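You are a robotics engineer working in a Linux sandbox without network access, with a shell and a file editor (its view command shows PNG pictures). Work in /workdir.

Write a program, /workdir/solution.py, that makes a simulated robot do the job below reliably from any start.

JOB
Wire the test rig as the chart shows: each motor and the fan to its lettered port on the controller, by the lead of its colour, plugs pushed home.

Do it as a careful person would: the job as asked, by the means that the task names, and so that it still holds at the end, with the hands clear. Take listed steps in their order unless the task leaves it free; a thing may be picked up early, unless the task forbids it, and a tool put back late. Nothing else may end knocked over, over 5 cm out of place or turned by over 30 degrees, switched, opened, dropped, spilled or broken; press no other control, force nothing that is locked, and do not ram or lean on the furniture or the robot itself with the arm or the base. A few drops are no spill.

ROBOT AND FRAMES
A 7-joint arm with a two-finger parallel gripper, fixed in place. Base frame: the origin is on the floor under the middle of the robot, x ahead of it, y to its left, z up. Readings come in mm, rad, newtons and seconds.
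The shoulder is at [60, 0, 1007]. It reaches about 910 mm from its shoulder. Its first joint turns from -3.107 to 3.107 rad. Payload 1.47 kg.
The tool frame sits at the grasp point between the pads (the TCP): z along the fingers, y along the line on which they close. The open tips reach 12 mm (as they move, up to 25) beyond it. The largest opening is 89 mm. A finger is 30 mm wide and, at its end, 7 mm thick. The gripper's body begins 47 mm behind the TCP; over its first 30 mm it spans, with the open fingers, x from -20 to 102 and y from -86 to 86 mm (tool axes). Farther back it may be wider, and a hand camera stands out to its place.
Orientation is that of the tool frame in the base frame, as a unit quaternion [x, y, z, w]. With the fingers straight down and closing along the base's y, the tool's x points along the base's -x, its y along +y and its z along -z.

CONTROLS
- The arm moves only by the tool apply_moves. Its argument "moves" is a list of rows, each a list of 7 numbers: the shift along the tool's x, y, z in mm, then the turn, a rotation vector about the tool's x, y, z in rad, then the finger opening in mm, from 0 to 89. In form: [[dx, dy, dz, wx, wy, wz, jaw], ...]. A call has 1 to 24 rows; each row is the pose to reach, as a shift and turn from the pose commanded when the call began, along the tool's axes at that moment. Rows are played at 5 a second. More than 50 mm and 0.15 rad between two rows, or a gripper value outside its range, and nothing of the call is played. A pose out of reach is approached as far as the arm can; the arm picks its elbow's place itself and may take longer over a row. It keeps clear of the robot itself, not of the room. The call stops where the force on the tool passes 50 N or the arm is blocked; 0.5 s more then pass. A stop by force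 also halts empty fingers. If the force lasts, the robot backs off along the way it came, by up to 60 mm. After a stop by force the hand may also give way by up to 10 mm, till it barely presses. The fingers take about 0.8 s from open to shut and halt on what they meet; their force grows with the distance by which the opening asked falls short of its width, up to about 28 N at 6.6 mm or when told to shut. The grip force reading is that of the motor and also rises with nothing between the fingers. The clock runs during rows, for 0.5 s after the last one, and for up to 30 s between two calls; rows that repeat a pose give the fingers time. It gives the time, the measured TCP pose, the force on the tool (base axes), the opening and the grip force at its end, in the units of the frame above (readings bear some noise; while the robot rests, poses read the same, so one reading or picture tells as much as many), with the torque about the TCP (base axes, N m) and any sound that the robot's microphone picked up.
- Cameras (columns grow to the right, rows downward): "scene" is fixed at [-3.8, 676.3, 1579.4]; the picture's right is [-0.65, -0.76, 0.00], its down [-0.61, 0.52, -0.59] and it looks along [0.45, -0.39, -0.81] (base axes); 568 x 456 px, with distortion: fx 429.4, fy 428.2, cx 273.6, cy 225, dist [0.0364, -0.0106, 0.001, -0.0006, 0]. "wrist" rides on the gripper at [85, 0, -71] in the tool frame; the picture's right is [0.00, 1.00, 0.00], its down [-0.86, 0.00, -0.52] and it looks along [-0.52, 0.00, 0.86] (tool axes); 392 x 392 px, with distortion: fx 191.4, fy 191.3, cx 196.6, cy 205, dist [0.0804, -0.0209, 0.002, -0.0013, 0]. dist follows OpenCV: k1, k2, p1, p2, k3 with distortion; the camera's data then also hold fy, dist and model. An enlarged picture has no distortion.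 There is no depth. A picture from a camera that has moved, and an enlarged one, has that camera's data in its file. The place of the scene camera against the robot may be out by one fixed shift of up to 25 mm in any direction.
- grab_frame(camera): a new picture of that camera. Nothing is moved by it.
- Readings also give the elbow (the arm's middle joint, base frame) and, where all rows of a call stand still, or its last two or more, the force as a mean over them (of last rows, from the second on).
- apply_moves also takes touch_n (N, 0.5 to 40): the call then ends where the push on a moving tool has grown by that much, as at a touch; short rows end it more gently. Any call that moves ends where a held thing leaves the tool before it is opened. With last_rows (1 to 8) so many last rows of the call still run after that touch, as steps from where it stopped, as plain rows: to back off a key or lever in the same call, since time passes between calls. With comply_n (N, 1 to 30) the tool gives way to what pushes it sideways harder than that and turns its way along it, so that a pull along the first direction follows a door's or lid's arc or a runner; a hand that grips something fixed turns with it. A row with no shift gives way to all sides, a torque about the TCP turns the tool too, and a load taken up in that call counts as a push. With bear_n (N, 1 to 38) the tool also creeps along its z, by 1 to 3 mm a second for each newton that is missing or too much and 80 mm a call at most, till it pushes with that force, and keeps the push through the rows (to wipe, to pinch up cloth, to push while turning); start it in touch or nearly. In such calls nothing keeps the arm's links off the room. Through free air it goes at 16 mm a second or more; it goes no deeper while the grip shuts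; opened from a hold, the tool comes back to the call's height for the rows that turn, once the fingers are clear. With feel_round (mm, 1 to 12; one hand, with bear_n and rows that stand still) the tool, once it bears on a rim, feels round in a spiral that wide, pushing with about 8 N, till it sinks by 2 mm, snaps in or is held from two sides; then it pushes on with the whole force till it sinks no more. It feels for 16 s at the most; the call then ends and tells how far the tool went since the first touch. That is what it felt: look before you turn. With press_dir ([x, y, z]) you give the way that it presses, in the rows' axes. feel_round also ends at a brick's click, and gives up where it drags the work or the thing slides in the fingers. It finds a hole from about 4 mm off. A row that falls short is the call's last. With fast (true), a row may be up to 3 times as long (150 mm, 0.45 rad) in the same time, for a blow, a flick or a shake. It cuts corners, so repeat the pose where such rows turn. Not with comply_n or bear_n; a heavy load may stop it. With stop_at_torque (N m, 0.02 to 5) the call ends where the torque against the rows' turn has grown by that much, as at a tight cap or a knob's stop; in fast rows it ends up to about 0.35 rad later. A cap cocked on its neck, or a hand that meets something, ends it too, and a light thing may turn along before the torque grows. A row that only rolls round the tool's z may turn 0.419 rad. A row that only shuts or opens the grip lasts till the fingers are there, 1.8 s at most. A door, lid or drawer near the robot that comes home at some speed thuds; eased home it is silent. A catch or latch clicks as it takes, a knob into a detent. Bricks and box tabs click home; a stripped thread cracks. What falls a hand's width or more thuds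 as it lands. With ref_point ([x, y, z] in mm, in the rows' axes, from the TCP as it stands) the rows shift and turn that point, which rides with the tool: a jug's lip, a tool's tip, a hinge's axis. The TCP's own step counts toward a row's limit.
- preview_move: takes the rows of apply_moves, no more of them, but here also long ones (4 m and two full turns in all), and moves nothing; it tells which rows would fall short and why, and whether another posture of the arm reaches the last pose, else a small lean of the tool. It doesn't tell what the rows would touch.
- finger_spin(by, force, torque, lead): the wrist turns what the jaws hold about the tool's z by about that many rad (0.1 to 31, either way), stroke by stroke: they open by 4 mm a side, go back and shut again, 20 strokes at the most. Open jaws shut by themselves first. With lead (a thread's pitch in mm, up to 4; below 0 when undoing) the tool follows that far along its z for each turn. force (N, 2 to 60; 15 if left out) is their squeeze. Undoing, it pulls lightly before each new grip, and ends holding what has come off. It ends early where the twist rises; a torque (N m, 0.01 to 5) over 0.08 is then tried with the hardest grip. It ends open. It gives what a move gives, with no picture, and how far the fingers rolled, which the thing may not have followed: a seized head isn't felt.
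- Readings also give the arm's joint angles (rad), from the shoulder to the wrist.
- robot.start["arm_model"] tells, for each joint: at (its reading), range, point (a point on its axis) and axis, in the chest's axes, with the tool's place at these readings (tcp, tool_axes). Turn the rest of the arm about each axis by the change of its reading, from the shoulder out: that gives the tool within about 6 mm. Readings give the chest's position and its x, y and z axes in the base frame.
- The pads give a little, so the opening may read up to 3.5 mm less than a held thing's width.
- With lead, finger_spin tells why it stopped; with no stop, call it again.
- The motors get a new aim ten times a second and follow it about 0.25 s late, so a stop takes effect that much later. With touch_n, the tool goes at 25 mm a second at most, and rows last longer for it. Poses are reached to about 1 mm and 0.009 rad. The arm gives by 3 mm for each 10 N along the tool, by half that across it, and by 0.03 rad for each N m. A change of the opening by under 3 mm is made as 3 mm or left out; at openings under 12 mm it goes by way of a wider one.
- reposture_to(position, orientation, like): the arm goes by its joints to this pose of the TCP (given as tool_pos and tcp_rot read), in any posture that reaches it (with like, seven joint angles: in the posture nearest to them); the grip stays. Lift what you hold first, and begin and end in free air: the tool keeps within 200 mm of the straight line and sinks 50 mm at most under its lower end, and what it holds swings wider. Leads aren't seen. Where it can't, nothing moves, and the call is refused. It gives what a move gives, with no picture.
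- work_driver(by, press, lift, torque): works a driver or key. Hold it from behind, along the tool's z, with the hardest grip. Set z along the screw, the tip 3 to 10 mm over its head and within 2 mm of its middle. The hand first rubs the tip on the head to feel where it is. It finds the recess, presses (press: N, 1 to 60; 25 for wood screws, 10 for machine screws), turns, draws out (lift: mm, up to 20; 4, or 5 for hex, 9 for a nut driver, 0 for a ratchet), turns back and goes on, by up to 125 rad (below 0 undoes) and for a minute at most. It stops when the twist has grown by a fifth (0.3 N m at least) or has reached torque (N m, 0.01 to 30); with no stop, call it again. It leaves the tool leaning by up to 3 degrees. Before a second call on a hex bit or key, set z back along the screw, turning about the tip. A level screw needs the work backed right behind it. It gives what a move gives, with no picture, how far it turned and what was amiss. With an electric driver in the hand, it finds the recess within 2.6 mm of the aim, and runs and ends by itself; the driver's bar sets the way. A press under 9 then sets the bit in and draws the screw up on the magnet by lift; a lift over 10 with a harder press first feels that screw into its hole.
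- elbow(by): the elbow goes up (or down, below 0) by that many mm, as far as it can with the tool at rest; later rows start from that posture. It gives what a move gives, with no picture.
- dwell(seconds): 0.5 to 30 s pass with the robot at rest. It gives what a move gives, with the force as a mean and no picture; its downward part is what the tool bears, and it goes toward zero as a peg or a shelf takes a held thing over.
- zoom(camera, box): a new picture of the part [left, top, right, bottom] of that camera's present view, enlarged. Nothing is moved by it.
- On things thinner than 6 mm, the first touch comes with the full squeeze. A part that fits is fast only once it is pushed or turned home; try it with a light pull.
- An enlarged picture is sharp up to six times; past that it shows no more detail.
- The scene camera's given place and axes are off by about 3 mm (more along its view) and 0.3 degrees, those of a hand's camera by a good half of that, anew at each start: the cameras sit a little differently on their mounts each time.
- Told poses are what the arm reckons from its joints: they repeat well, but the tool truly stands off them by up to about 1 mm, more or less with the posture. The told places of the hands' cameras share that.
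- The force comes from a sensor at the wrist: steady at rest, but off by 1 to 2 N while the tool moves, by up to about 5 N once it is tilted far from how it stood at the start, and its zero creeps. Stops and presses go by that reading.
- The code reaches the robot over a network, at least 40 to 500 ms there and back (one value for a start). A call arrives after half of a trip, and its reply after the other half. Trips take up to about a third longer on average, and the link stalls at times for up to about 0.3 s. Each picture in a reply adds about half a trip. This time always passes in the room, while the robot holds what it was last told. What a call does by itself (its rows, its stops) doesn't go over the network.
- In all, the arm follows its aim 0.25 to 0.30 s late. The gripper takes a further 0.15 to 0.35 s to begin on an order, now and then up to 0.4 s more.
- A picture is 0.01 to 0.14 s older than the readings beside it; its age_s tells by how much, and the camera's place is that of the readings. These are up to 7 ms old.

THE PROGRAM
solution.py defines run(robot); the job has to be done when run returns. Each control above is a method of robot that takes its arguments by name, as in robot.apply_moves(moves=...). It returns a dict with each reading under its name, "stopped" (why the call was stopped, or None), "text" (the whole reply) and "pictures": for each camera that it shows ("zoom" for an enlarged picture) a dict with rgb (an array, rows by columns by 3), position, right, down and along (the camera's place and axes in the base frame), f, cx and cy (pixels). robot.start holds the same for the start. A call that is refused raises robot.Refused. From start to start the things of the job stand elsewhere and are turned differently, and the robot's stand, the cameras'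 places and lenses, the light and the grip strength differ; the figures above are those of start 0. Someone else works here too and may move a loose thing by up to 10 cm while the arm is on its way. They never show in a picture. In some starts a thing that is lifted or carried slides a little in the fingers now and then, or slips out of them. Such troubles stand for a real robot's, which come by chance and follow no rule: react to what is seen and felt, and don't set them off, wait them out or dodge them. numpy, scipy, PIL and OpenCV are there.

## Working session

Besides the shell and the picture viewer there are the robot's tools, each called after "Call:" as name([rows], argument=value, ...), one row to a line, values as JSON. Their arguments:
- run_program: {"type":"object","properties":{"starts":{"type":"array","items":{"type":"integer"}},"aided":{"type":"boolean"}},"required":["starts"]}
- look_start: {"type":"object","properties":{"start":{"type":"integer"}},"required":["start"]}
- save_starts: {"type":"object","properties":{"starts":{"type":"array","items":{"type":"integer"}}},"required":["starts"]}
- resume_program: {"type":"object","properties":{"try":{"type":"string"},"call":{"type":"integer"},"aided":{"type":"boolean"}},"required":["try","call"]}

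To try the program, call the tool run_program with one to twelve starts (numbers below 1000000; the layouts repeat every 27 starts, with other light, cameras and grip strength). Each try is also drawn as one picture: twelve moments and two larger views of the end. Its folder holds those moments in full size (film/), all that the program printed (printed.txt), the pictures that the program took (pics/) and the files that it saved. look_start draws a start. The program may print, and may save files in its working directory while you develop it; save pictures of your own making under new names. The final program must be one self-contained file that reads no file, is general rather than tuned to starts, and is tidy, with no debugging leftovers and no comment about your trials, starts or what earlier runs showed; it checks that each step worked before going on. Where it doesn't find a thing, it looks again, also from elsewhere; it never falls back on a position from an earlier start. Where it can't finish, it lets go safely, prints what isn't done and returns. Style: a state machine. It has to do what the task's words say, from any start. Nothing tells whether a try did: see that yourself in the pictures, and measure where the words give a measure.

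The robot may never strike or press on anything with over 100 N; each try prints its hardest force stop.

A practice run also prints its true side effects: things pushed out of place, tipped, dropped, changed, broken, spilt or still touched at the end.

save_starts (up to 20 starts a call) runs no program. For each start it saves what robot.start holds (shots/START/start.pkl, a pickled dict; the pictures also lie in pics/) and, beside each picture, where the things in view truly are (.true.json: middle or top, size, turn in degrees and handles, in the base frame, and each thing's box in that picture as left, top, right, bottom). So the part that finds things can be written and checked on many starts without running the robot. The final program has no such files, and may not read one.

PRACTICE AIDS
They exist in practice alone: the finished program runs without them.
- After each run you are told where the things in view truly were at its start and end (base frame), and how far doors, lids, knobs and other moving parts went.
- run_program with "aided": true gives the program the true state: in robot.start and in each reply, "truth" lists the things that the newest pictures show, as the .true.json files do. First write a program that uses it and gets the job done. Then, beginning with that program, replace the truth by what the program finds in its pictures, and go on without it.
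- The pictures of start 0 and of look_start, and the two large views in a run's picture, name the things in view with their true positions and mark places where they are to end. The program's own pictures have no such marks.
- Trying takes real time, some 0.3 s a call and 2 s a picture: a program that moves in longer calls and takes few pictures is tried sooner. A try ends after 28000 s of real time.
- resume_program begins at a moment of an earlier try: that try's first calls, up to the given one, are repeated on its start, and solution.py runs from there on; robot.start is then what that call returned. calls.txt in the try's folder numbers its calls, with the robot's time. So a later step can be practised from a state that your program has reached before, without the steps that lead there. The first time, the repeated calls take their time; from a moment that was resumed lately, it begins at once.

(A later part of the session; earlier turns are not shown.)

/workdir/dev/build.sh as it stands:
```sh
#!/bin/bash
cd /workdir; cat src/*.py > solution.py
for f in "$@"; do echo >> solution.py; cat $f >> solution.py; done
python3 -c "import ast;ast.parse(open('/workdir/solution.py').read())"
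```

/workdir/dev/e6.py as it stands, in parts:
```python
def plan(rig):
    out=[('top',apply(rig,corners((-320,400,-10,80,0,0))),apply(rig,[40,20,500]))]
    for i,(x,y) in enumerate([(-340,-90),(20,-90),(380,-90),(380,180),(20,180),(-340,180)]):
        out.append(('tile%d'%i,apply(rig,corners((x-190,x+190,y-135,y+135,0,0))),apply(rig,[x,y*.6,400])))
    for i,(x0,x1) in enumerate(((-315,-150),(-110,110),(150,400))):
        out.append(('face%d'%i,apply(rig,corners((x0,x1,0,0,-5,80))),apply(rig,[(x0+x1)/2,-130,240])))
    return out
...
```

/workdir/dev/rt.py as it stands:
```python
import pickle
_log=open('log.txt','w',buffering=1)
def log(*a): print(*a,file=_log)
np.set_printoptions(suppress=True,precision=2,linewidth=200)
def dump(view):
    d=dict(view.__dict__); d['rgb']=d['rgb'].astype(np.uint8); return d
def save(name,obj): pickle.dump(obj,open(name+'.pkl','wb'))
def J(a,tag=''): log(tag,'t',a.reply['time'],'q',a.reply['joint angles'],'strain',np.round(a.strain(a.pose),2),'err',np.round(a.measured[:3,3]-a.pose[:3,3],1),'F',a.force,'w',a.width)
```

Call:
run_program(starts=[293,212,131,77,320,347])

```text
start 293: the program ran to its end; ended at 671 s after 359 calls; force stops 0; side effects: wi white lead b is still touched; picture: runs/055_start293/film.png
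truly, at the start (base frame, mm): red lead middle [307.0, 341.0, 743.0]; red plug middle [108.0, 503.0, 746.0], turned 50.0 degrees; red plug middle [508.0, 182.0, 746.0], turned -128.0 degrees; green lead middle [158.0, 459.0, 743.0]; green plug middle [4.0, 550.0, 746.0], turned 59.0 degrees; green plug middle [312.0, 367.0, 746.0], turned -121.0 degrees; blue lead middle [533.0, 109.0, 743.0]; blue plug middle [408.0, 237.0, 746.0], turned 46.0 degrees; blue plug middle [652.0, -25.0, 746.0], turned -141.0 degrees; yellow lead middle [539.0, 398.0, 743.0]; yellow plug middle [346.0, 567.0, 746.0], turned 49.0 degrees; yellow plug middle [732.0, 229.0, 746.0], turned -131.0 degrees; white lead middle [603.0, 407.0, 744.0]; white plug middle [424.0, 623.0, 747.0], turned 47.0 degrees; white plug middle [786.0, 194.0, 746.0], turned -139.0 degrees
truly, at the end (base frame, mm): red lead middle [295.0, 307.0, 742.0]; red plug middle [137.0, 477.0, 746.0], turned 18.0 degrees; red plug middle [508.0, 182.0, 746.0], turned -129.0 degrees; green lead middle [263.0, 330.0, 762.0]; green plug middle [285.0, 433.0, 781.0], turned -45.0 degrees; green plug middle [363.0, 355.0, 780.0], turned -45.0 degrees; blue lead middle [533.0, 109.0, 743.0]; blue plug middle [408.0, 237.0, 746.0], turned 46.0 degrees; yellow lead middle [425.0, 144.0, 755.0]; yellow plug middle [391.0, 327.0, 780.0], turned -45.0 degrees; white lead middle [449.0, 447.0, 767.0]; white plug middle [343.0, 477.0, 805.0], turned 127.0 degrees; white plug middle [641.0, 292.0, 807.0], turned -112.0 degrees; wiring chart middle [697.0, 536.0, 873.0], turned -19.0 degrees; torch middle [1050.0, 251.0, 762.0], turned 25.0 degrees

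start 212: the program ran to its end; ended at 523 s after 329 calls; force stops 0; side effects: wi white lead b is still touched; picture: runs/055_start212/film.png
truly, at the start (base frame, mm): red lead middle [307.0, 341.0, 743.0]; red plug middle [108.0, 503.0, 746.0], turned 50.0 degrees; red plug middle [508.0, 182.0, 746.0], turned -128.0 degrees; green lead middle [158.0, 459.0, 743.0]; green plug middle [4.0, 550.0, 746.0], turned 59.0 degrees; green plug middle [312.0, 367.0, 746.0], turned -121.0 degrees; blue lead middle [533.0, 109.0, 743.0]; blue plug middle [408.0, 237.0, 746.0], turned 46.0 degrees; blue plug middle [652.0, -25.0, 746.0], turned -141.0 degrees; yellow lead middle [539.0, 398.0, 743.0]; yellow plug middle [346.0, 567.0, 746.0], turned 49.0 degrees; yellow plug middle [732.0, 229.0, 746.0], turned -131.0 degrees; white lead middle [603.0, 407.0, 744.0]; white plug middle [424.0, 623.0, 747.0], turned 47.0 degrees; white plug middle [786.0, 194.0, 746.0], turned -139.0 degrees
truly, at the end (base frame, mm): red lead middle [296.0, 307.0, 742.0]; red plug middle [138.0, 475.0, 746.0], turned 16.0 degrees; red plug middle [509.0, 182.0, 746.0], turned -130.0 degrees; green lead middle [260.0, 334.0, 761.0]; green plug middle [285.0, 433.0, 780.0], turned -45.0 degrees; green plug middle [363.0, 355.0, 780.0], turned -45.0 degrees; blue lead middle [533.0, 109.0, 743.0]; blue plug middle [408.0, 237.0, 746.0], turned 46.0 degrees; blue plug middle [652.0, -25.0, 746.0], turned -141.0 degrees; yellow lead middle [425.0, 144.0, 756.0]; yellow plug middle [391.0, 327.0, 781.0], turned -44.0 degrees; yellow plug middle [614.0, 104.0, 781.0], turned -45.0 degrees; white lead middle [297.0, 443.0, 774.0]; white plug middle [65.0, 526.0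, 751.0], turned 50.0 degrees; white plug middle [555.0, 388.0, 806.0], turned -117.0 degrees; wiring chart middle [711.0, 501.0, 873.0], turned -33.0 degrees

start 131: the program ran to its end; ended at 615 s after 368 calls; force stops 0; side effects: wi white lead b is still touched; picture: runs/055_start131/film.png
truly, at the start (base frame, mm): red lead middle [307.0, 341.0, 743.0]; red plug middle [108.0, 503.0, 746.0], turned 50.0 degrees; red plug middle [508.0, 182.0, 746.0], turned -128.0 degrees; green lead middle [158.0, 459.0, 743.0]; green plug middle [4.0, 550.0, 746.0], turned 59.0 degrees; green plug middle [312.0, 367.0, 746.0], turned -121.0 degrees; blue lead middle [533.0, 109.0, 743.0]; blue plug middle [408.0, 237.0, 746.0], turned 46.0 degrees; blue plug middle [652.0, -25.0, 746.0], turned -141.0 degrees; yellow lead middle [539.0, 398.0, 743.0]; yellow plug middle [346.0, 567.0, 746.0], turned 49.0 degrees; yellow plug middle [732.0, 229.0, 746.0], turned -131.0 degrees; white lead middle [603.0, 407.0, 744.0]; white plug middle [424.0, 623.0, 747.0], turned 47.0 degrees; white plug middle [786.0, 194.0, 746.0], turned -139.0 degrees
truly, at the end (base frame, mm): red lead middle [302.0, 326.0, 753.0]; red plug middle [112.0, 491.0, 746.0], turned 45.0 degrees; green lead middle [255.0, 336.0, 760.0]; green plug middle [363.0, 355.0, 780.0], turned -45.0 degrees; blue plug middle [408.0, 237.0, 746.0], turned 46.0 degrees; yellow lead middle [425.0, 144.0, 755.0]; yellow plug middle [391.0, 327.0, 780.0], turned -44.0 degrees; white lead middle [304.0, 464.0, 775.0]; white plug middle [487.0, 604.0, 749.0], turned -71.0 degrees; white plug middle [69.0, 506.0, 805.0], turned -122.0 degrees; folded green t-shirt middle [-13.0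, 751.0, 771.0], turned -44.0 degrees; folded green t-shirt middle [-14.0, 756.0, 750.0], turned -46.0 degrees

start 77: the program ran to its end; ended at 748 s after 406 calls; force stops 0; side effects: wi white lead a is still touched; picture: runs/055_start77/film.png
truly, at the start (base frame, mm): red lead middle [307.0, 341.0, 743.0]; red plug middle [108.0, 503.0, 746.0], turned 50.0 degrees; red plug middle [508.0, 182.0, 746.0], turned -128.0 degrees; green lead middle [158.0, 459.0, 743.0]; green plug middle [4.0, 550.0, 746.0], turned 59.0 degrees; green plug middle [312.0, 367.0, 746.0], turned -121.0 degrees; blue lead middle [533.0, 109.0, 743.0]; blue plug middle [408.0, 237.0, 746.0], turned 46.0 degrees; blue plug middle [652.0, -25.0, 746.0], turned -141.0 degrees; yellow lead middle [539.0, 398.0, 743.0]; yellow plug middle [346.0, 567.0, 746.0], turned 49.0 degrees; yellow plug middle [732.0, 229.0, 746.0], turned -131.0 degrees; white lead middle [603.0, 407.0, 744.0]; white plug middle [424.0, 623.0, 747.0], turned 47.0 degrees; white plug middle [786.0, 194.0, 746.0], turned -139.0 degrees
truly, at the end (base frame, mm): red lead middle [293.0, 307.0, 744.0]; green lead middle [252.0, 342.0, 760.0]; green plug middle [284.0, 433.0, 780.0], turned -46.0 degrees; green plug middle [362.0, 356.0, 781.0], turned -45.0 degrees; blue plug middle [408.0, 237.0, 746.0], turned 46.0 degrees; yellow lead middle [424.0, 144.0, 756.0]; yellow plug middle [391.0, 327.0, 780.0], turned -45.0 degrees; white lead middle [300.0, 453.0, 774.0]; white plug middle [60.0, 529.0, 808.0], turned 48.0 degrees; white plug middle [554.0, 369.0, 746.0], turned -121.0 degrees; folded green t-shirt middle [-13.0, 751.0, 771.0], turned -44.0 degrees; folded green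 t-shirt middle [-14.0, 756.0, 750.0], turned -46.0 degrees
Setback in hoist: stopped in row 5: the held thing left the tool; the commanded pose is now the measured one
Setback in pick: stopped in row 2: the held thing left the tool; the commanded pose is now the measured one

start 320: the program ran to its end; ended at 651 s after 395 calls; force stops 0; side effects: wi white lead b is still touched; picture: runs/055_start320/film.png
truly, at the start (base frame, mm): red lead middle [307.0, 341.0, 743.0]; red plug middle [508.0, 182.0, 746.0], turned -128.0 degrees; green lead middle [158.0, 459.0, 743.0]; green plug middle [312.0, 367.0, 746.0], turned -121.0 degrees; blue lead middle [533.0, 109.0, 743.0]; blue plug middle [408.0, 237.0, 746.0], turned 46.0 degrees; blue plug middle [652.0, -25.0, 746.0], turned -141.0 degrees; yellow lead middle [539.0, 398.0, 743.0]; yellow plug middle [346.0, 567.0, 746.0], turned 49.0 degrees; yellow plug middle [732.0, 229.0, 746.0], turned -131.0 degrees; white lead middle [603.0, 407.0, 744.0]; white plug middle [424.0, 623.0, 747.0], turned 47.0 degrees; white plug middle [786.0, 194.0, 746.0], turned -139.0 degrees
truly, at the end (base frame, mm): red lead middle [312.0, 341.0, 756.0]; red plug middle [116.0, 495.0, 746.0], turned 71.0 degrees; red plug middle [508.0, 182.0, 746.0], turned -126.0 degrees; green lead middle [255.0, 336.0, 761.0]; green plug middle [285.0, 433.0, 780.0], turned -45.0 degrees; green plug middle [363.0, 356.0, 780.0], turned -45.0 degrees; blue lead middle [533.0, 109.0, 743.0]; blue plug middle [408.0, 237.0, 746.0], turned 46.0 degrees; blue plug middle [652.0, -25.0, 746.0], turned -141.0 degrees; yellow lead middle [425.0, 144.0, 755.0]; yellow plug middle [391.0, 327.0, 780.0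], turned -45.0 degrees; yellow plug middle [614.0, 105.0, 780.0], turned -45.0 degrees; white lead middle [234.0, 460.0, 784.0]; white plug middle [171.0, 458.0, 750.0], turned -30.0 degrees; white plug middle [76.0, 529.0, 810.0], turned -130.0 degrees; folded green t-shirt middle [-13.0, 751.0, 771.0], turned -44.0 degrees
Setback in pick: the plug does not show between the fingers

start 347: the program ran to its end; ended at 487 s after 320 calls; force stops 0; side effects: wi white lead b is still touched; picture: runs/055_start347/film.png
truly, at the start (base frame, mm): red lead middle [307.0, 341.0, 743.0]; red plug middle [108.0, 503.0, 746.0], turned 50.0 degrees; red plug middle [508.0, 182.0, 746.0], turned -128.0 degrees; green lead middle [158.0, 459.0, 743.0]; green plug middle [4.0, 550.0, 746.0], turned 59.0 degrees; green plug middle [312.0, 367.0, 746.0], turned -121.0 degrees; blue lead middle [533.0, 109.0, 743.0]; blue plug middle [408.0, 237.0, 746.0], turned 46.0 degrees; blue plug middle [652.0, -25.0, 746.0], turned -141.0 degrees; yellow lead middle [539.0, 398.0, 743.0]; yellow plug middle [346.0, 567.0, 746.0], turned 49.0 degrees; yellow plug middle [732.0, 229.0, 746.0], turned -131.0 degrees; white lead middle [603.0, 407.0, 744.0]; white plug middle [424.0, 623.0, 747.0], turned 47.0 degrees; white plug middle [786.0, 194.0, 746.0], turned -139.0 degrees
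truly, at the end (base frame, mm): red lead middle [304.0, 325.0, 742.0]; red plug middle [125.0, 489.0, 746.0], turned 28.0 degrees; red plug middle [509.0, 181.0, 746.0], turned -130.0 degrees; green lead middle [264.0, 329.0, 760.0]; green plug middle [285.0, 433.0, 780.0], turned -45.0 degrees; green plug middle [363.0, 355.0, 780.0], turned -45.0 degrees; blue lead middle [533.0, 109.0, 743.0]; blue plug middle [408.0, 237.0, 746.0], turned 46.0 degrees; blue plug middle [652.0, -25.0, 746.0], turned -141.0 degrees; yellow lead middle [425.0, 144.0, 755.0]; yellow plug middle [391.0, 327.0, 781.0], turned -44.0 degrees; yellow plug middle [614.0, 104.0, 780.0], turned -45.0 degrees; white lead middle [318.0, 434.0, 774.0]; white plug middle [73.0, 520.0, 749.0], turned 46.0 degrees; white plug middle [573.0, 371.0, 806.0], turned -121.0 degrees; wiring chart middle [694.0, 523.0, 873.0], turned -36.0 degrees
```

```bash
cd /workdir && cat > dev/snag.sh <<'EOF'
for r in "$@"; do echo "== $r"; awk '/DRAW_CLEAR white/{f=1} f' /workdir/runs/$r/log.txt | grep -E 'foot|TUG|tug|FREE|SETBACK|FORCE|!!|DRAW' | sed -E 's/plan[0-9]+ white \[.*\] take/take/; s/array\(\[ *//; s/, *-?0\.\]\)//; s/ +/ /g' | cut -c1-110 | tr '\n' ';'; echo; done
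EOF
chmod +x dev/snag.sh; dev/snag.sh $(ls runs | grep ^055); grep -m1 foot runs/055_start293/log.txt; python3 - <<'EOF'
import cv2,glob,numpy as np
ims=[]
for r in sorted(glob.glob('/workdir/runs/055_*')):
    im=cv2.imread(sorted(glob.glob(r+'/plan*.jpg'))[-1])[50:480,150:950]; im=cv2.resize(im,None,fx=.6,fy=.6,interpolation=cv2.INTER_AREA); cv2.putText(im,r[-8:],(2,14),0,.5,(255,0,255)); ims.append(im)
cv2.imwrite('/workdir/v/a.png',np.vstack([np.hstack(ims[:3]),np.hstack(ims[3:])]))
EOF
```

```text
== 055_start131
387 DRAW_CLEAR white; foot (-165., 159., 16); foot (-182., 193., 12); foot (-122., 206., 12); take (272.0 178.0 6.0 h6 u0 r0) cost 0.4 firm to 0 TUG;470 TUG white; tug False (-35.2 119.1 70.1 h160 u-2 r179) [0.1 0.2 0.2]; tug False (-572.6 -127.8 85.8 h-148 u-0 r-180) [ 2.3 -1.6 -0.3]; foot (-151., 58., 23); foot (-227., 188., 6); foot (-222., 195., 11); foot (-124., 215., 12);FREE 2 False;
== 055_start212
348 DRAW_CLEAR white; foot (-166., 159., 16); foot (-182., 192., 11); foot (-123., 204., 12); take (-218.0 214.0 6.0 h174 u0 r0) cost 0.0 firm to 0 TUG;427 TUG white; tug False (-303.8 -128.5 88.8 h-147 u-0 r-180) [-0.1 0.4 0. ]; foot (-147., 164., 15); foot (-162., 196., 11); foot (-123., 204., 12);FREE 2 False;
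== 055_start293
406 DRAW_CLEAR white; foot (-161., 162., 15); foot (-174., 193., 11); foot (-119., 204., 12); take (-220.0 200.0 6.0 h-174 u0 r0) cost 0.0 firm to 0 TUG;493 TUG white; tug True (-140.7 -44.9 87.5 h-148 u-1 r177) [ 8. 7. -3.4]; FORCE 510.6 [11.1 6. 4.9]; foot (-147., 56., 38); foot (-154., 63., 36); foot (-149., 64., 37); foot (-155., 66., 36); foot (-156., 65., 36); foot (-151., 65., 37); foot (-256., 148., 31); foot (-119., 179., 26);FREE 2 False;
== 055_start320
383 DRAW_CLEAR white; foot (-166., 157., 16); foot (-181., 186., 12); foot (-121., 198., 13); take (-188.0 266.0 6.0 h144 u0 r0) cost 12.3 weak to 0 TUG; SETBACK Setback('the plug does not show between the fingers') ; take (110.0 138.0 6.0 h12 u0 r0) cost 1.5 firm to 0 TUG;516 TUG white; tug False (-84.3 109.7 71.6 h167 u-1 r-180) [ 0. 0.1 -0.3]; tug False (-426.4 -127.8 87.7 h-148 u0 r180) [ 0.7 -0.1 -0.5]; foot (-279., 74., 19); foot (-326., 160., 7); foot (-323., 167., 11); foot (-119., 211., 13);FREE 2 False;
== 055_start347
346 DRAW_CLEAR white; foot (-164., 156., 16); foot (-183., 194., 12); foot (-125., 206., 12); take (-220.0 222.0 6.0 h168 u0 r0) cost 0.0 firm to 0 TUG;422 TUG white; tug False (-299.0 -130.5 88.1 h-147 u0 r-180) [-0.2 -0.3 -0.2]; foot (-158., 217., 9);FREE 2 False;
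== 055_start77
489 DRAW_CLEAR white; foot (-163., 162., 16); foot (-178., 195., 12); foot (-122., 207., 12); take (-218.0 212.0 6.0 h180 u0 r0) cost 0.0 firm to 0 TUG; !! 582.0 stopped in row 2: the held thing left the tool; the commanded pose is now the measured one []; SETBACK Setback('stopped in row 2: the held thing left the tool; the commanded pose is now the measured one'); take (-230.0 240.0 6.0 h162 u0 r0) cost 0.8 firm to 0 TUG;628 TUG white; tug False (-312.9 -130.0 87.1 h-148 u-0 r-180) [0. 0.2 0.5]; foot (-125., 101., 23); foot (-181., 197., 9); foot (-122., 208., 10);FREE 2 False;
   foot (array([-128.,  203.,   -0.]), 12)
```

View /workdir/v/a.png

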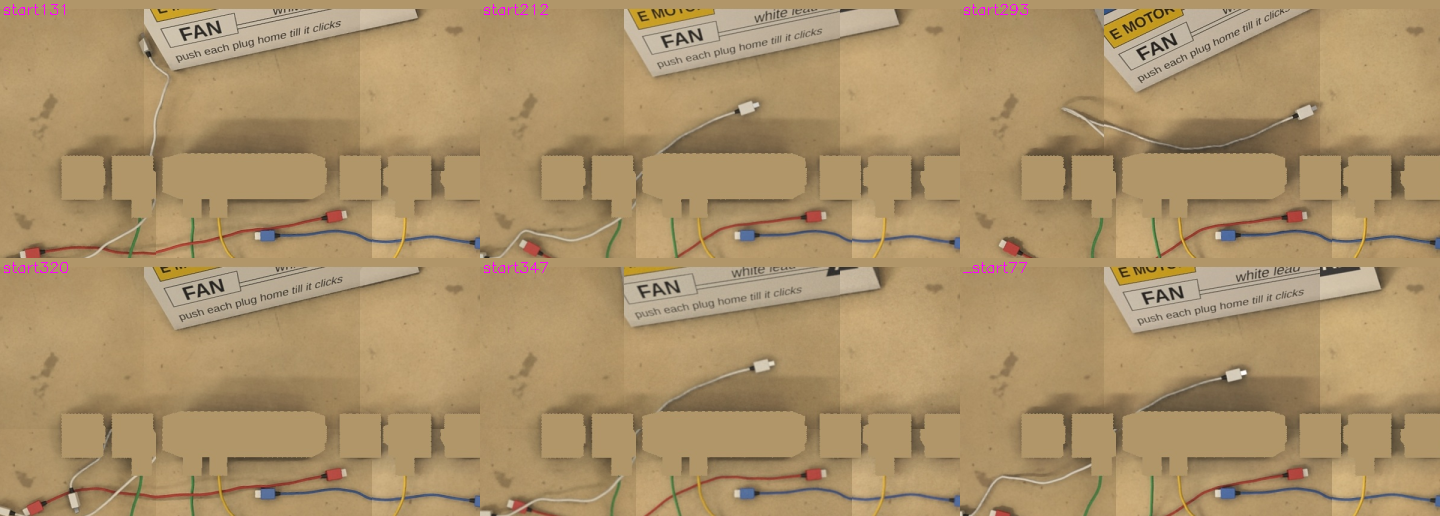

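```bash
cd /workdir && dev/build.sh dev/rt.py dev/trace.py
```

```text
(no output)
```

Call:
run_program(starts=[374,401,428,455,482,509])

```text
start 374: the program ran to its end; ended at 1285 s after 798 calls; force stops 0; side effects: none; picture: runs/056_start374/film.png
truly, at the start (base frame, mm): red lead middle [307.0, 341.0, 743.0]; red plug middle [108.0, 503.0, 746.0], turned 50.0 degrees; red plug middle [508.0, 182.0, 746.0], turned -128.0 degrees; green lead middle [158.0, 459.0, 743.0]; green plug middle [4.0, 550.0, 746.0], turned 59.0 degrees; green plug middle [312.0, 367.0, 746.0], turned -121.0 degrees; blue lead middle [533.0, 109.0, 743.0]; blue plug middle [408.0, 237.0, 746.0], turned 46.0 degrees; blue plug middle [652.0, -25.0, 746.0], turned -141.0 degrees; yellow lead middle [539.0, 398.0, 743.0]; yellow plug middle [346.0, 567.0, 746.0], turned 49.0 degrees; yellow plug middle [732.0, 229.0, 746.0], turned -131.0 degrees; white lead middle [603.0, 407.0, 744.0]; white plug middle [424.0, 623.0, 747.0], turned 47.0 degrees; white plug middle [786.0, 194.0, 746.0], turned -139.0 degrees
truly, at the end (base frame, mm): red lead middle [258.0, 333.0, 755.0]; red plug middle [225.0, 493.0, 780.0], turned -45.0 degrees; red plug middle [447.0, 271.0, 781.0], turned 134.0 degrees; green lead middle [274.0, 324.0, 765.0]; green plug middle [285.0, 433.0, 780.0], turned -45.0 degrees; green plug middle [363.0, 355.0, 780.0], turned -43.0 degrees; blue lead middle [435.0, 168.0, 769.0]; blue plug middle [554.0, 165.0, 780.0], turned -45.0 degrees; blue plug middle [474.0, 243.0, 779.0], turned -49.0 degrees; yellow lead middle [424.0, 145.0, 754.0]; yellow plug middle [391.0, 327.0, 780.0], turned -45.0 degrees; yellow plug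 middle [614.0, 105.0, 780.0], turned -45.0 degrees; white lead middle [490.0, 91.0, 751.0]; white plug middle [678.0, 41.0, 780.0], turned -45.0 degrees; white plug middle [420.0, 299.0, 780.0], turned -45.0 degrees
Setback in pick: the plug does not show between the fingers

start 401: the program ran to its end; ended at 973 s after 568 calls; force stops 0; side effects: none; picture: runs/056_start401/film.png
truly, at the start (base frame, mm): red lead middle [307.0, 341.0, 743.0]; red plug middle [108.0, 503.0, 746.0], turned 50.0 degrees; red plug middle [508.0, 182.0, 746.0], turned -128.0 degrees; green lead middle [158.0, 459.0, 743.0]; green plug middle [4.0, 550.0, 746.0], turned 59.0 degrees; green plug middle [312.0, 367.0, 746.0], turned -121.0 degrees; blue lead middle [533.0, 109.0, 743.0]; blue plug middle [408.0, 237.0, 746.0], turned 46.0 degrees; blue plug middle [652.0, -25.0, 746.0], turned -141.0 degrees; yellow lead middle [539.0, 398.0, 743.0]; yellow plug middle [346.0, 567.0, 746.0], turned 49.0 degrees; yellow plug middle [732.0, 229.0, 746.0], turned -131.0 degrees; white lead middle [603.0, 407.0, 744.0]; white plug middle [424.0, 623.0, 747.0], turned 47.0 degrees; white plug middle [786.0, 194.0, 746.0], turned -139.0 degrees; wiring chart middle [707.0, 507.0, 873.0], turned -32.0 degrees
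truly, at the end (base frame, mm): red lead middle [261.0, 308.0, 753.0]; red plug middle [447.0, 271.0, 780.0], turned -45.0 degrees; red plug middle [225.0, 493.0, 780.0], turned -44.0 degrees; green lead middle [263.0, 327.0, 775.0]; green plug middle [285.0, 433.0, 780.0], turned -45.0 degrees; green plug middle [363.0, 355.0, 780.0], turned -44.0 degrees; blue lead middle [454.0, 139.0, 759.0]; blue plug middle [554.0, 165.0, 780.0], turned -45.0 degrees; blue plug middle [476.0, 243.0, 780.0], turned -45.0 degrees; yellow lead middle [423.0, 145.0, 756.0]; yellow plug middle [391.0, 327.0, 780.0], turned -45.0 degrees; yellow plug middle [614.0, 105.0, 780.0], turned -45.0 degrees; white lead middle [470.0, 104.0, 757.0]; white plug middle [678.0, 41.0, 781.0], turned 135.0 degrees; white plug middle [420.0, 299.0, 780.0], turned -45.0 degrees

start 428: the program ran to its end; ended at 963 s after 551 calls; force stops 0; side effects: none; picture: runs/056_start428/film.png
truly, at the start (base frame, mm): red lead middle [307.0, 341.0, 743.0]; red plug middle [108.0, 503.0, 746.0], turned 50.0 degrees; red plug middle [508.0, 182.0, 746.0], turned -128.0 degrees; green lead middle [158.0, 459.0, 743.0]; green plug middle [4.0, 550.0, 746.0], turned 59.0 degrees; green plug middle [312.0, 367.0, 746.0], turned -121.0 degrees; blue lead middle [533.0, 109.0, 743.0]; blue plug middle [408.0, 237.0, 746.0], turned 46.0 degrees; blue plug middle [652.0, -25.0, 746.0], turned -141.0 degrees; yellow lead middle [539.0, 398.0, 743.0]; yellow plug middle [346.0, 567.0, 746.0], turned 49.0 degrees; yellow plug middle [732.0, 229.0, 746.0], turned -131.0 degrees; white lead middle [603.0, 407.0, 744.0]; white plug middle [424.0, 623.0, 747.0], turned 47.0 degrees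; white plug middle [786.0, 194.0, 746.0], turned -139.0 degrees; folded green t-shirt middle [-13.0, 751.0, 771.0], turned -44.0 degrees
truly, at the end (base frame, mm): red lead middle [262.0, 308.0, 755.0]; red plug middle [225.0, 493.0, 781.0], turned -44.0 degrees; green lead middle [263.0, 330.0, 760.0]; green plug middle [284.0, 434.0, 780.0], turned -46.0 degrees; green plug middle [363.0, 355.0, 780.0], turned -44.0 degrees; blue lead middle [454.0, 139.0, 759.0]; blue plug middle [553.0, 165.0, 781.0], turned -45.0 degrees; blue plug middle [476.0, 242.0, 780.0], turned -45.0 degrees; yellow lead middle [423.0, 145.0, 755.0]; yellow plug middle [391.0, 327.0, 780.0], turned -45.0 degrees; yellow plug middle [614.0, 105.0, 780.0], turned -45.0 degrees; white lead middle [476.0, 85.0, 755.0]; white plug middle [678.0, 41.0, 781.0], turned -45.0 degrees

start 455: the program ran to its end; ended at 1282 s after 828 calls; force stops 0; side effects: wi chart on the floor; long bench torch was pushed out of place; wi white lead b is still touched; wi chart is still touched; picture: runs/056_start455/film.png
truly, at the start (base frame, mm): red lead middle [307.0, 341.0, 743.0]; red plug middle [108.0, 503.0, 746.0], turned 50.0 degrees; red plug middle [508.0, 182.0, 746.0], turned -128.0 degrees; green lead middle [158.0, 459.0, 743.0]; green plug middle [4.0, 550.0, 746.0], turned 59.0 degrees; green plug middle [312.0, 367.0, 746.0], turned -121.0 degrees; blue lead middle [533.0, 109.0, 743.0]; blue plug middle [408.0, 237.0, 746.0], turned 46.0 degrees; blue plug middle [652.0, -25.0, 746.0], turned -141.0 degrees; yellow lead middle [539.0, 398.0, 743.0]; yellow plug middle [346.0, 567.0, 746.0], turned 49.0 degrees; yellow plug middle [732.0, 229.0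, 746.0], turned -131.0 degrees; white lead middle [603.0, 407.0, 744.0]; white plug middle [424.0, 623.0, 747.0], turned 47.0 degrees; white plug middle [786.0, 194.0, 746.0], turned -139.0 degrees
truly, at the end (base frame, mm): red lead middle [262.0, 307.0, 754.0]; red plug middle [447.0, 271.0, 781.0], turned -45.0 degrees; red plug middle [225.0, 493.0, 780.0], turned -45.0 degrees; green lead middle [263.0, 327.0, 773.0]; green plug middle [285.0, 433.0, 781.0], turned -45.0 degrees; green plug middle [363.0, 356.0, 780.0], turned -45.0 degrees; blue lead middle [453.0, 140.0, 760.0]; blue plug middle [554.0, 165.0, 780.0], turned -45.0 degrees; blue plug middle [476.0, 243.0, 780.0], turned -45.0 degrees; yellow lead middle [420.0, 150.0, 754.0]; yellow plug middle [391.0, 327.0, 780.0], turned -45.0 degrees; yellow plug middle [614.0, 105.0, 780.0], turned -46.0 degrees; white lead middle [195.0, 7.0, 265.0]; white plug middle [95.0, -7.0, 244.0], turned 157.0 degrees
Setback in pick: the plug is not where it was
Setback in pick: the plug is not where it was
Setback in hoist: stopped in row 11: the held thing left the tool; the commanded pose is now the measured one
Setback in rake: the lead cannot be reached
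Setback in rake: the lead cannot be reached
Setback in rake: the lead cannot be reached
Setback in rake: the lead cannot be reached
Setback in rake: the lead cannot be reached
Setback in rake: the lead cannot be reached
Setback in rake: the lead cannot be reached
Setback in rake: the lead cannot be reached
Setback in rake: the lead cannot be reached
Setback in rake: the lead cannot be reached
Setback in rake: the lead cannot be reached
Setback in rake: the lead cannot be reached
Not done: the white lead

start 482: the program ran to its end; ended at 1320 s after 728 calls; force stops 0; side effects: none; picture: runs/056_start482/film.png
truly, at the start (base frame, mm): red lead middle [307.0, 341.0, 743.0]; red plug middle [108.0, 503.0, 746.0], turned 50.0 degrees; red plug middle [508.0, 182.0, 746.0], turned -128.0 degrees; green lead middle [158.0, 459.0, 743.0]; green plug middle [4.0, 550.0, 746.0], turned 59.0 degrees; green plug middle [312.0, 367.0, 746.0], turned -121.0 degrees; blue lead middle [533.0, 109.0, 743.0]; blue plug middle [408.0, 237.0, 746.0], turned 46.0 degrees; blue plug middle [652.0, -25.0, 746.0], turned -141.0 degrees; yellow lead middle [539.0, 398.0, 743.0]; yellow plug middle [346.0, 567.0, 746.0], turned 49.0 degrees; yellow plug middle [732.0, 229.0, 746.0], turned -131.0 degrees; white lead middle [603.0, 407.0, 744.0]; white plug middle [424.0, 623.0, 747.0], turned 47.0 degrees; white plug middle [786.0, 194.0, 746.0], turned -139.0 degrees
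truly, at the end (base frame, mm): red lead middle [261.0, 308.0, 753.0]; red plug middle [447.0, 270.0, 779.0], turned -45.0 degrees; red plug middle [225.0, 493.0, 780.0], turned -44.0 degrees; green lead middle [273.0, 326.0, 761.0]; green plug middle [285.0, 433.0, 780.0], turned -46.0 degrees; green plug middle [363.0, 355.0, 780.0], turned -44.0 degrees; blue lead middle [459.0, 135.0, 758.0]; blue plug middle [554.0, 164.0, 780.0], turned -44.0 degrees; blue plug middle [476.0, 242.0, 780.0], turned -44.0 degrees; yellow lead middle [424.0, 144.0, 754.0]; yellow plug middle [391.0, 327.0, 780.0], turned -44.0 degrees; yellow plug middle [614.0, 105.0, 780.0], turned -46.0 degrees; white lead middle [472.0, 106.0, 759.0]; white plug middle [420.0, 299.0, 780.0], turned 135.0 degrees; white plug middle [678.0, 41.0, 780.0], turned 135.0 degrees
Setback in pick: the plug does not show between the fingers
Setback in put_down: stopped in row 1: the held thing left the tool; the commanded pose is now the measured one
Setback in pick: the plug is not where it was

start 509: the program ran to its end; ended at 1013 s after 560 calls; force stops 0; side effects: none; picture: runs/056_start509/film.png
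truly, at the start (base frame, mm): red lead middle [307.0, 341.0, 743.0]; red plug middle [108.0, 503.0, 746.0], turned 50.0 degrees; red plug middle [508.0, 182.0, 746.0], turned -128.0 degrees; green lead middle [158.0, 459.0, 743.0]; green plug middle [4.0, 550.0, 746.0], turned 59.0 degrees; green plug middle [312.0, 367.0, 746.0], turned -121.0 degrees; blue lead middle [533.0, 109.0, 743.0]; blue plug middle [408.0, 237.0, 746.0], turned 46.0 degrees; blue plug middle [652.0, -25.0, 746.0], turned -141.0 degrees; yellow lead middle [539.0, 398.0, 743.0]; yellow plug middle [346.0, 567.0, 746.0], turned 49.0 degrees; yellow plug middle [732.0, 229.0, 746.0], turned -131.0 degrees; white lead middle [603.0, 407.0, 744.0]; white plug middle [424.0, 623.0, 747.0], turned 47.0 degrees; white plug middle [786.0, 194.0, 746.0], turned -139.0 degrees; wiring chart middle [707.0, 507.0, 873.0], turned -32.0 degrees
truly, at the end (base frame, mm): red lead middle [262.0, 307.0, 754.0]; red plug middle [447.0, 271.0, 780.0], turned -45.0 degrees; red plug middle [225.0, 493.0, 780.0], turned -44.0 degrees; green lead middle [264.0, 326.0, 775.0]; green plug middle [285.0, 434.0, 780.0], turned -45.0 degrees; green plug middle [363.0, 355.0, 780.0], turned -44.0 degrees; blue lead middle [454.0, 139.0, 759.0]; blue plug middle [554.0, 165.0, 780.0], turned -45.0 degrees; blue plug middle [476.0, 242.0, 780.0], turned -45.0 degrees; yellow lead middle [424.0, 145.0, 756.0]; yellow plug middle [391.0, 327.0, 780.0], turned -45.0 degrees; yellow plug middle [614.0, 105.0, 780.0], turned -45.0 degrees; white lead middle [479.0, 92.0, 751.0]; white plug middle [678.0, 41.0, 780.0], turned -45.0 degrees; white plug middle [420.0, 299.0, 780.0], turned -45.0 degrees
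```

```bash
cd /workdir; ls; ls tries | tail -20; dev/snag.sh 056_start455 2>&1 | head -80
```

```text
dev
pics
runs
shots
solution.py
src
start0
v
== 056_start455
625 DRAW_CLEAR white; foot (-165., 160., 16); foot (-180., 193., 12); foot (-122., 206., 13); take (-200.0 256.0 6.0 h162 u0 r0) cost 9.0 weak to 0 TUG; SETBACK Setback('the plug is not where it was') ; SETBACK Setback('the plug is not where it was') ; !! 1072.3 None ['heard: pop']; !! 1079.6 stopped in row 11: the held thing left the tool; the commanded pose is now the measured one ['heard; SETBACK Setback('stopped in row 11: the held thing left the tool; the commanded pose is now the measured one'; !! 1081.1 None ['heard: thud']; SETBACK Setback('the lead cannot be reached') ; SETBACK Setback('the lead cannot be reached') ; SETBACK Setback('the lead cannot be reached') ; SETBACK Setback('the lead cannot be reached') ; SETBACK Setback('the lead cannot be reached') ; SETBACK Setback('the lead cannot be reached') ; SETBACK Setback('the lead cannot be reached') ; SETBACK Setback('the lead cannot be reached') ; SETBACK Setback('the lead cannot be reached') ; SETBACK Setback('the lead cannot be reached') ; SETBACK Setback('the lead cannot be reached') ; SETBACK Setback('the lead cannot be reached') ;ls: cannot access 'tries': No such file or directory
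```

```bash
cd /workdir; wc -l src/*.py; cat dev/show.sh dev/snag.sh dev/odd.sh dev/build.sh
```

```text
  212 src/10_core.py
  151 src/20_rig.py
  159 src/30_plug.py
  133 src/35_map.py
  220 src/40_arm.py
  114 src/50_grasp.py
  783 src/60_job.py
 1772 total
#!/bin/bash
awk -v a=$2 -v b=$3 '/^[0-9]+ [A-Z]/{t=$1} t>=a&&t<b' /workdir/runs/$1/log.txt | sed 's/  */ /g' | grep -v "${5:-zzzz}" | cut -c1-${4:-175}
for r in "$@"; do echo "== $r"; awk '/DRAW_CLEAR white/{f=1} f' /workdir/runs/$r/log.txt | grep -E 'foot|TUG|tug|FREE|SETBACK|FORCE|!!|DRAW' | sed -E 's/plan[0-9]+ white \[.*\] take/take/; s/array\(\[ *//; s/, *-?0\.\]\)//; s/ +/ /g' | cut -c1-110 | tr '\n' ';'; echo; done
#!/bin/bash
# only the rounds that were not plain
/workdir/dev/brief.sh "$@" | grep -vE '^FIND_RIG CALIBRATE READ_RIG SURVEY$' | grep -vE 'n[12] \([^)]*\) [0-9.]+ firm to -?[0-9]+( RELAY HOIST spot\([^)]*\))?( w1[89]\.[0-9])? HITf?$' | grep -vE 'n1  CHECK FINISH$' | cut -c1-${W:-300}
#!/bin/bash
cd /workdir; cat src/*.py > solution.py
for f in "$@"; do echo >> solution.py; cat $f >> solution.py; done
python3 -c "import ast;ast.parse(open('/workdir/solution.py').read())"
```

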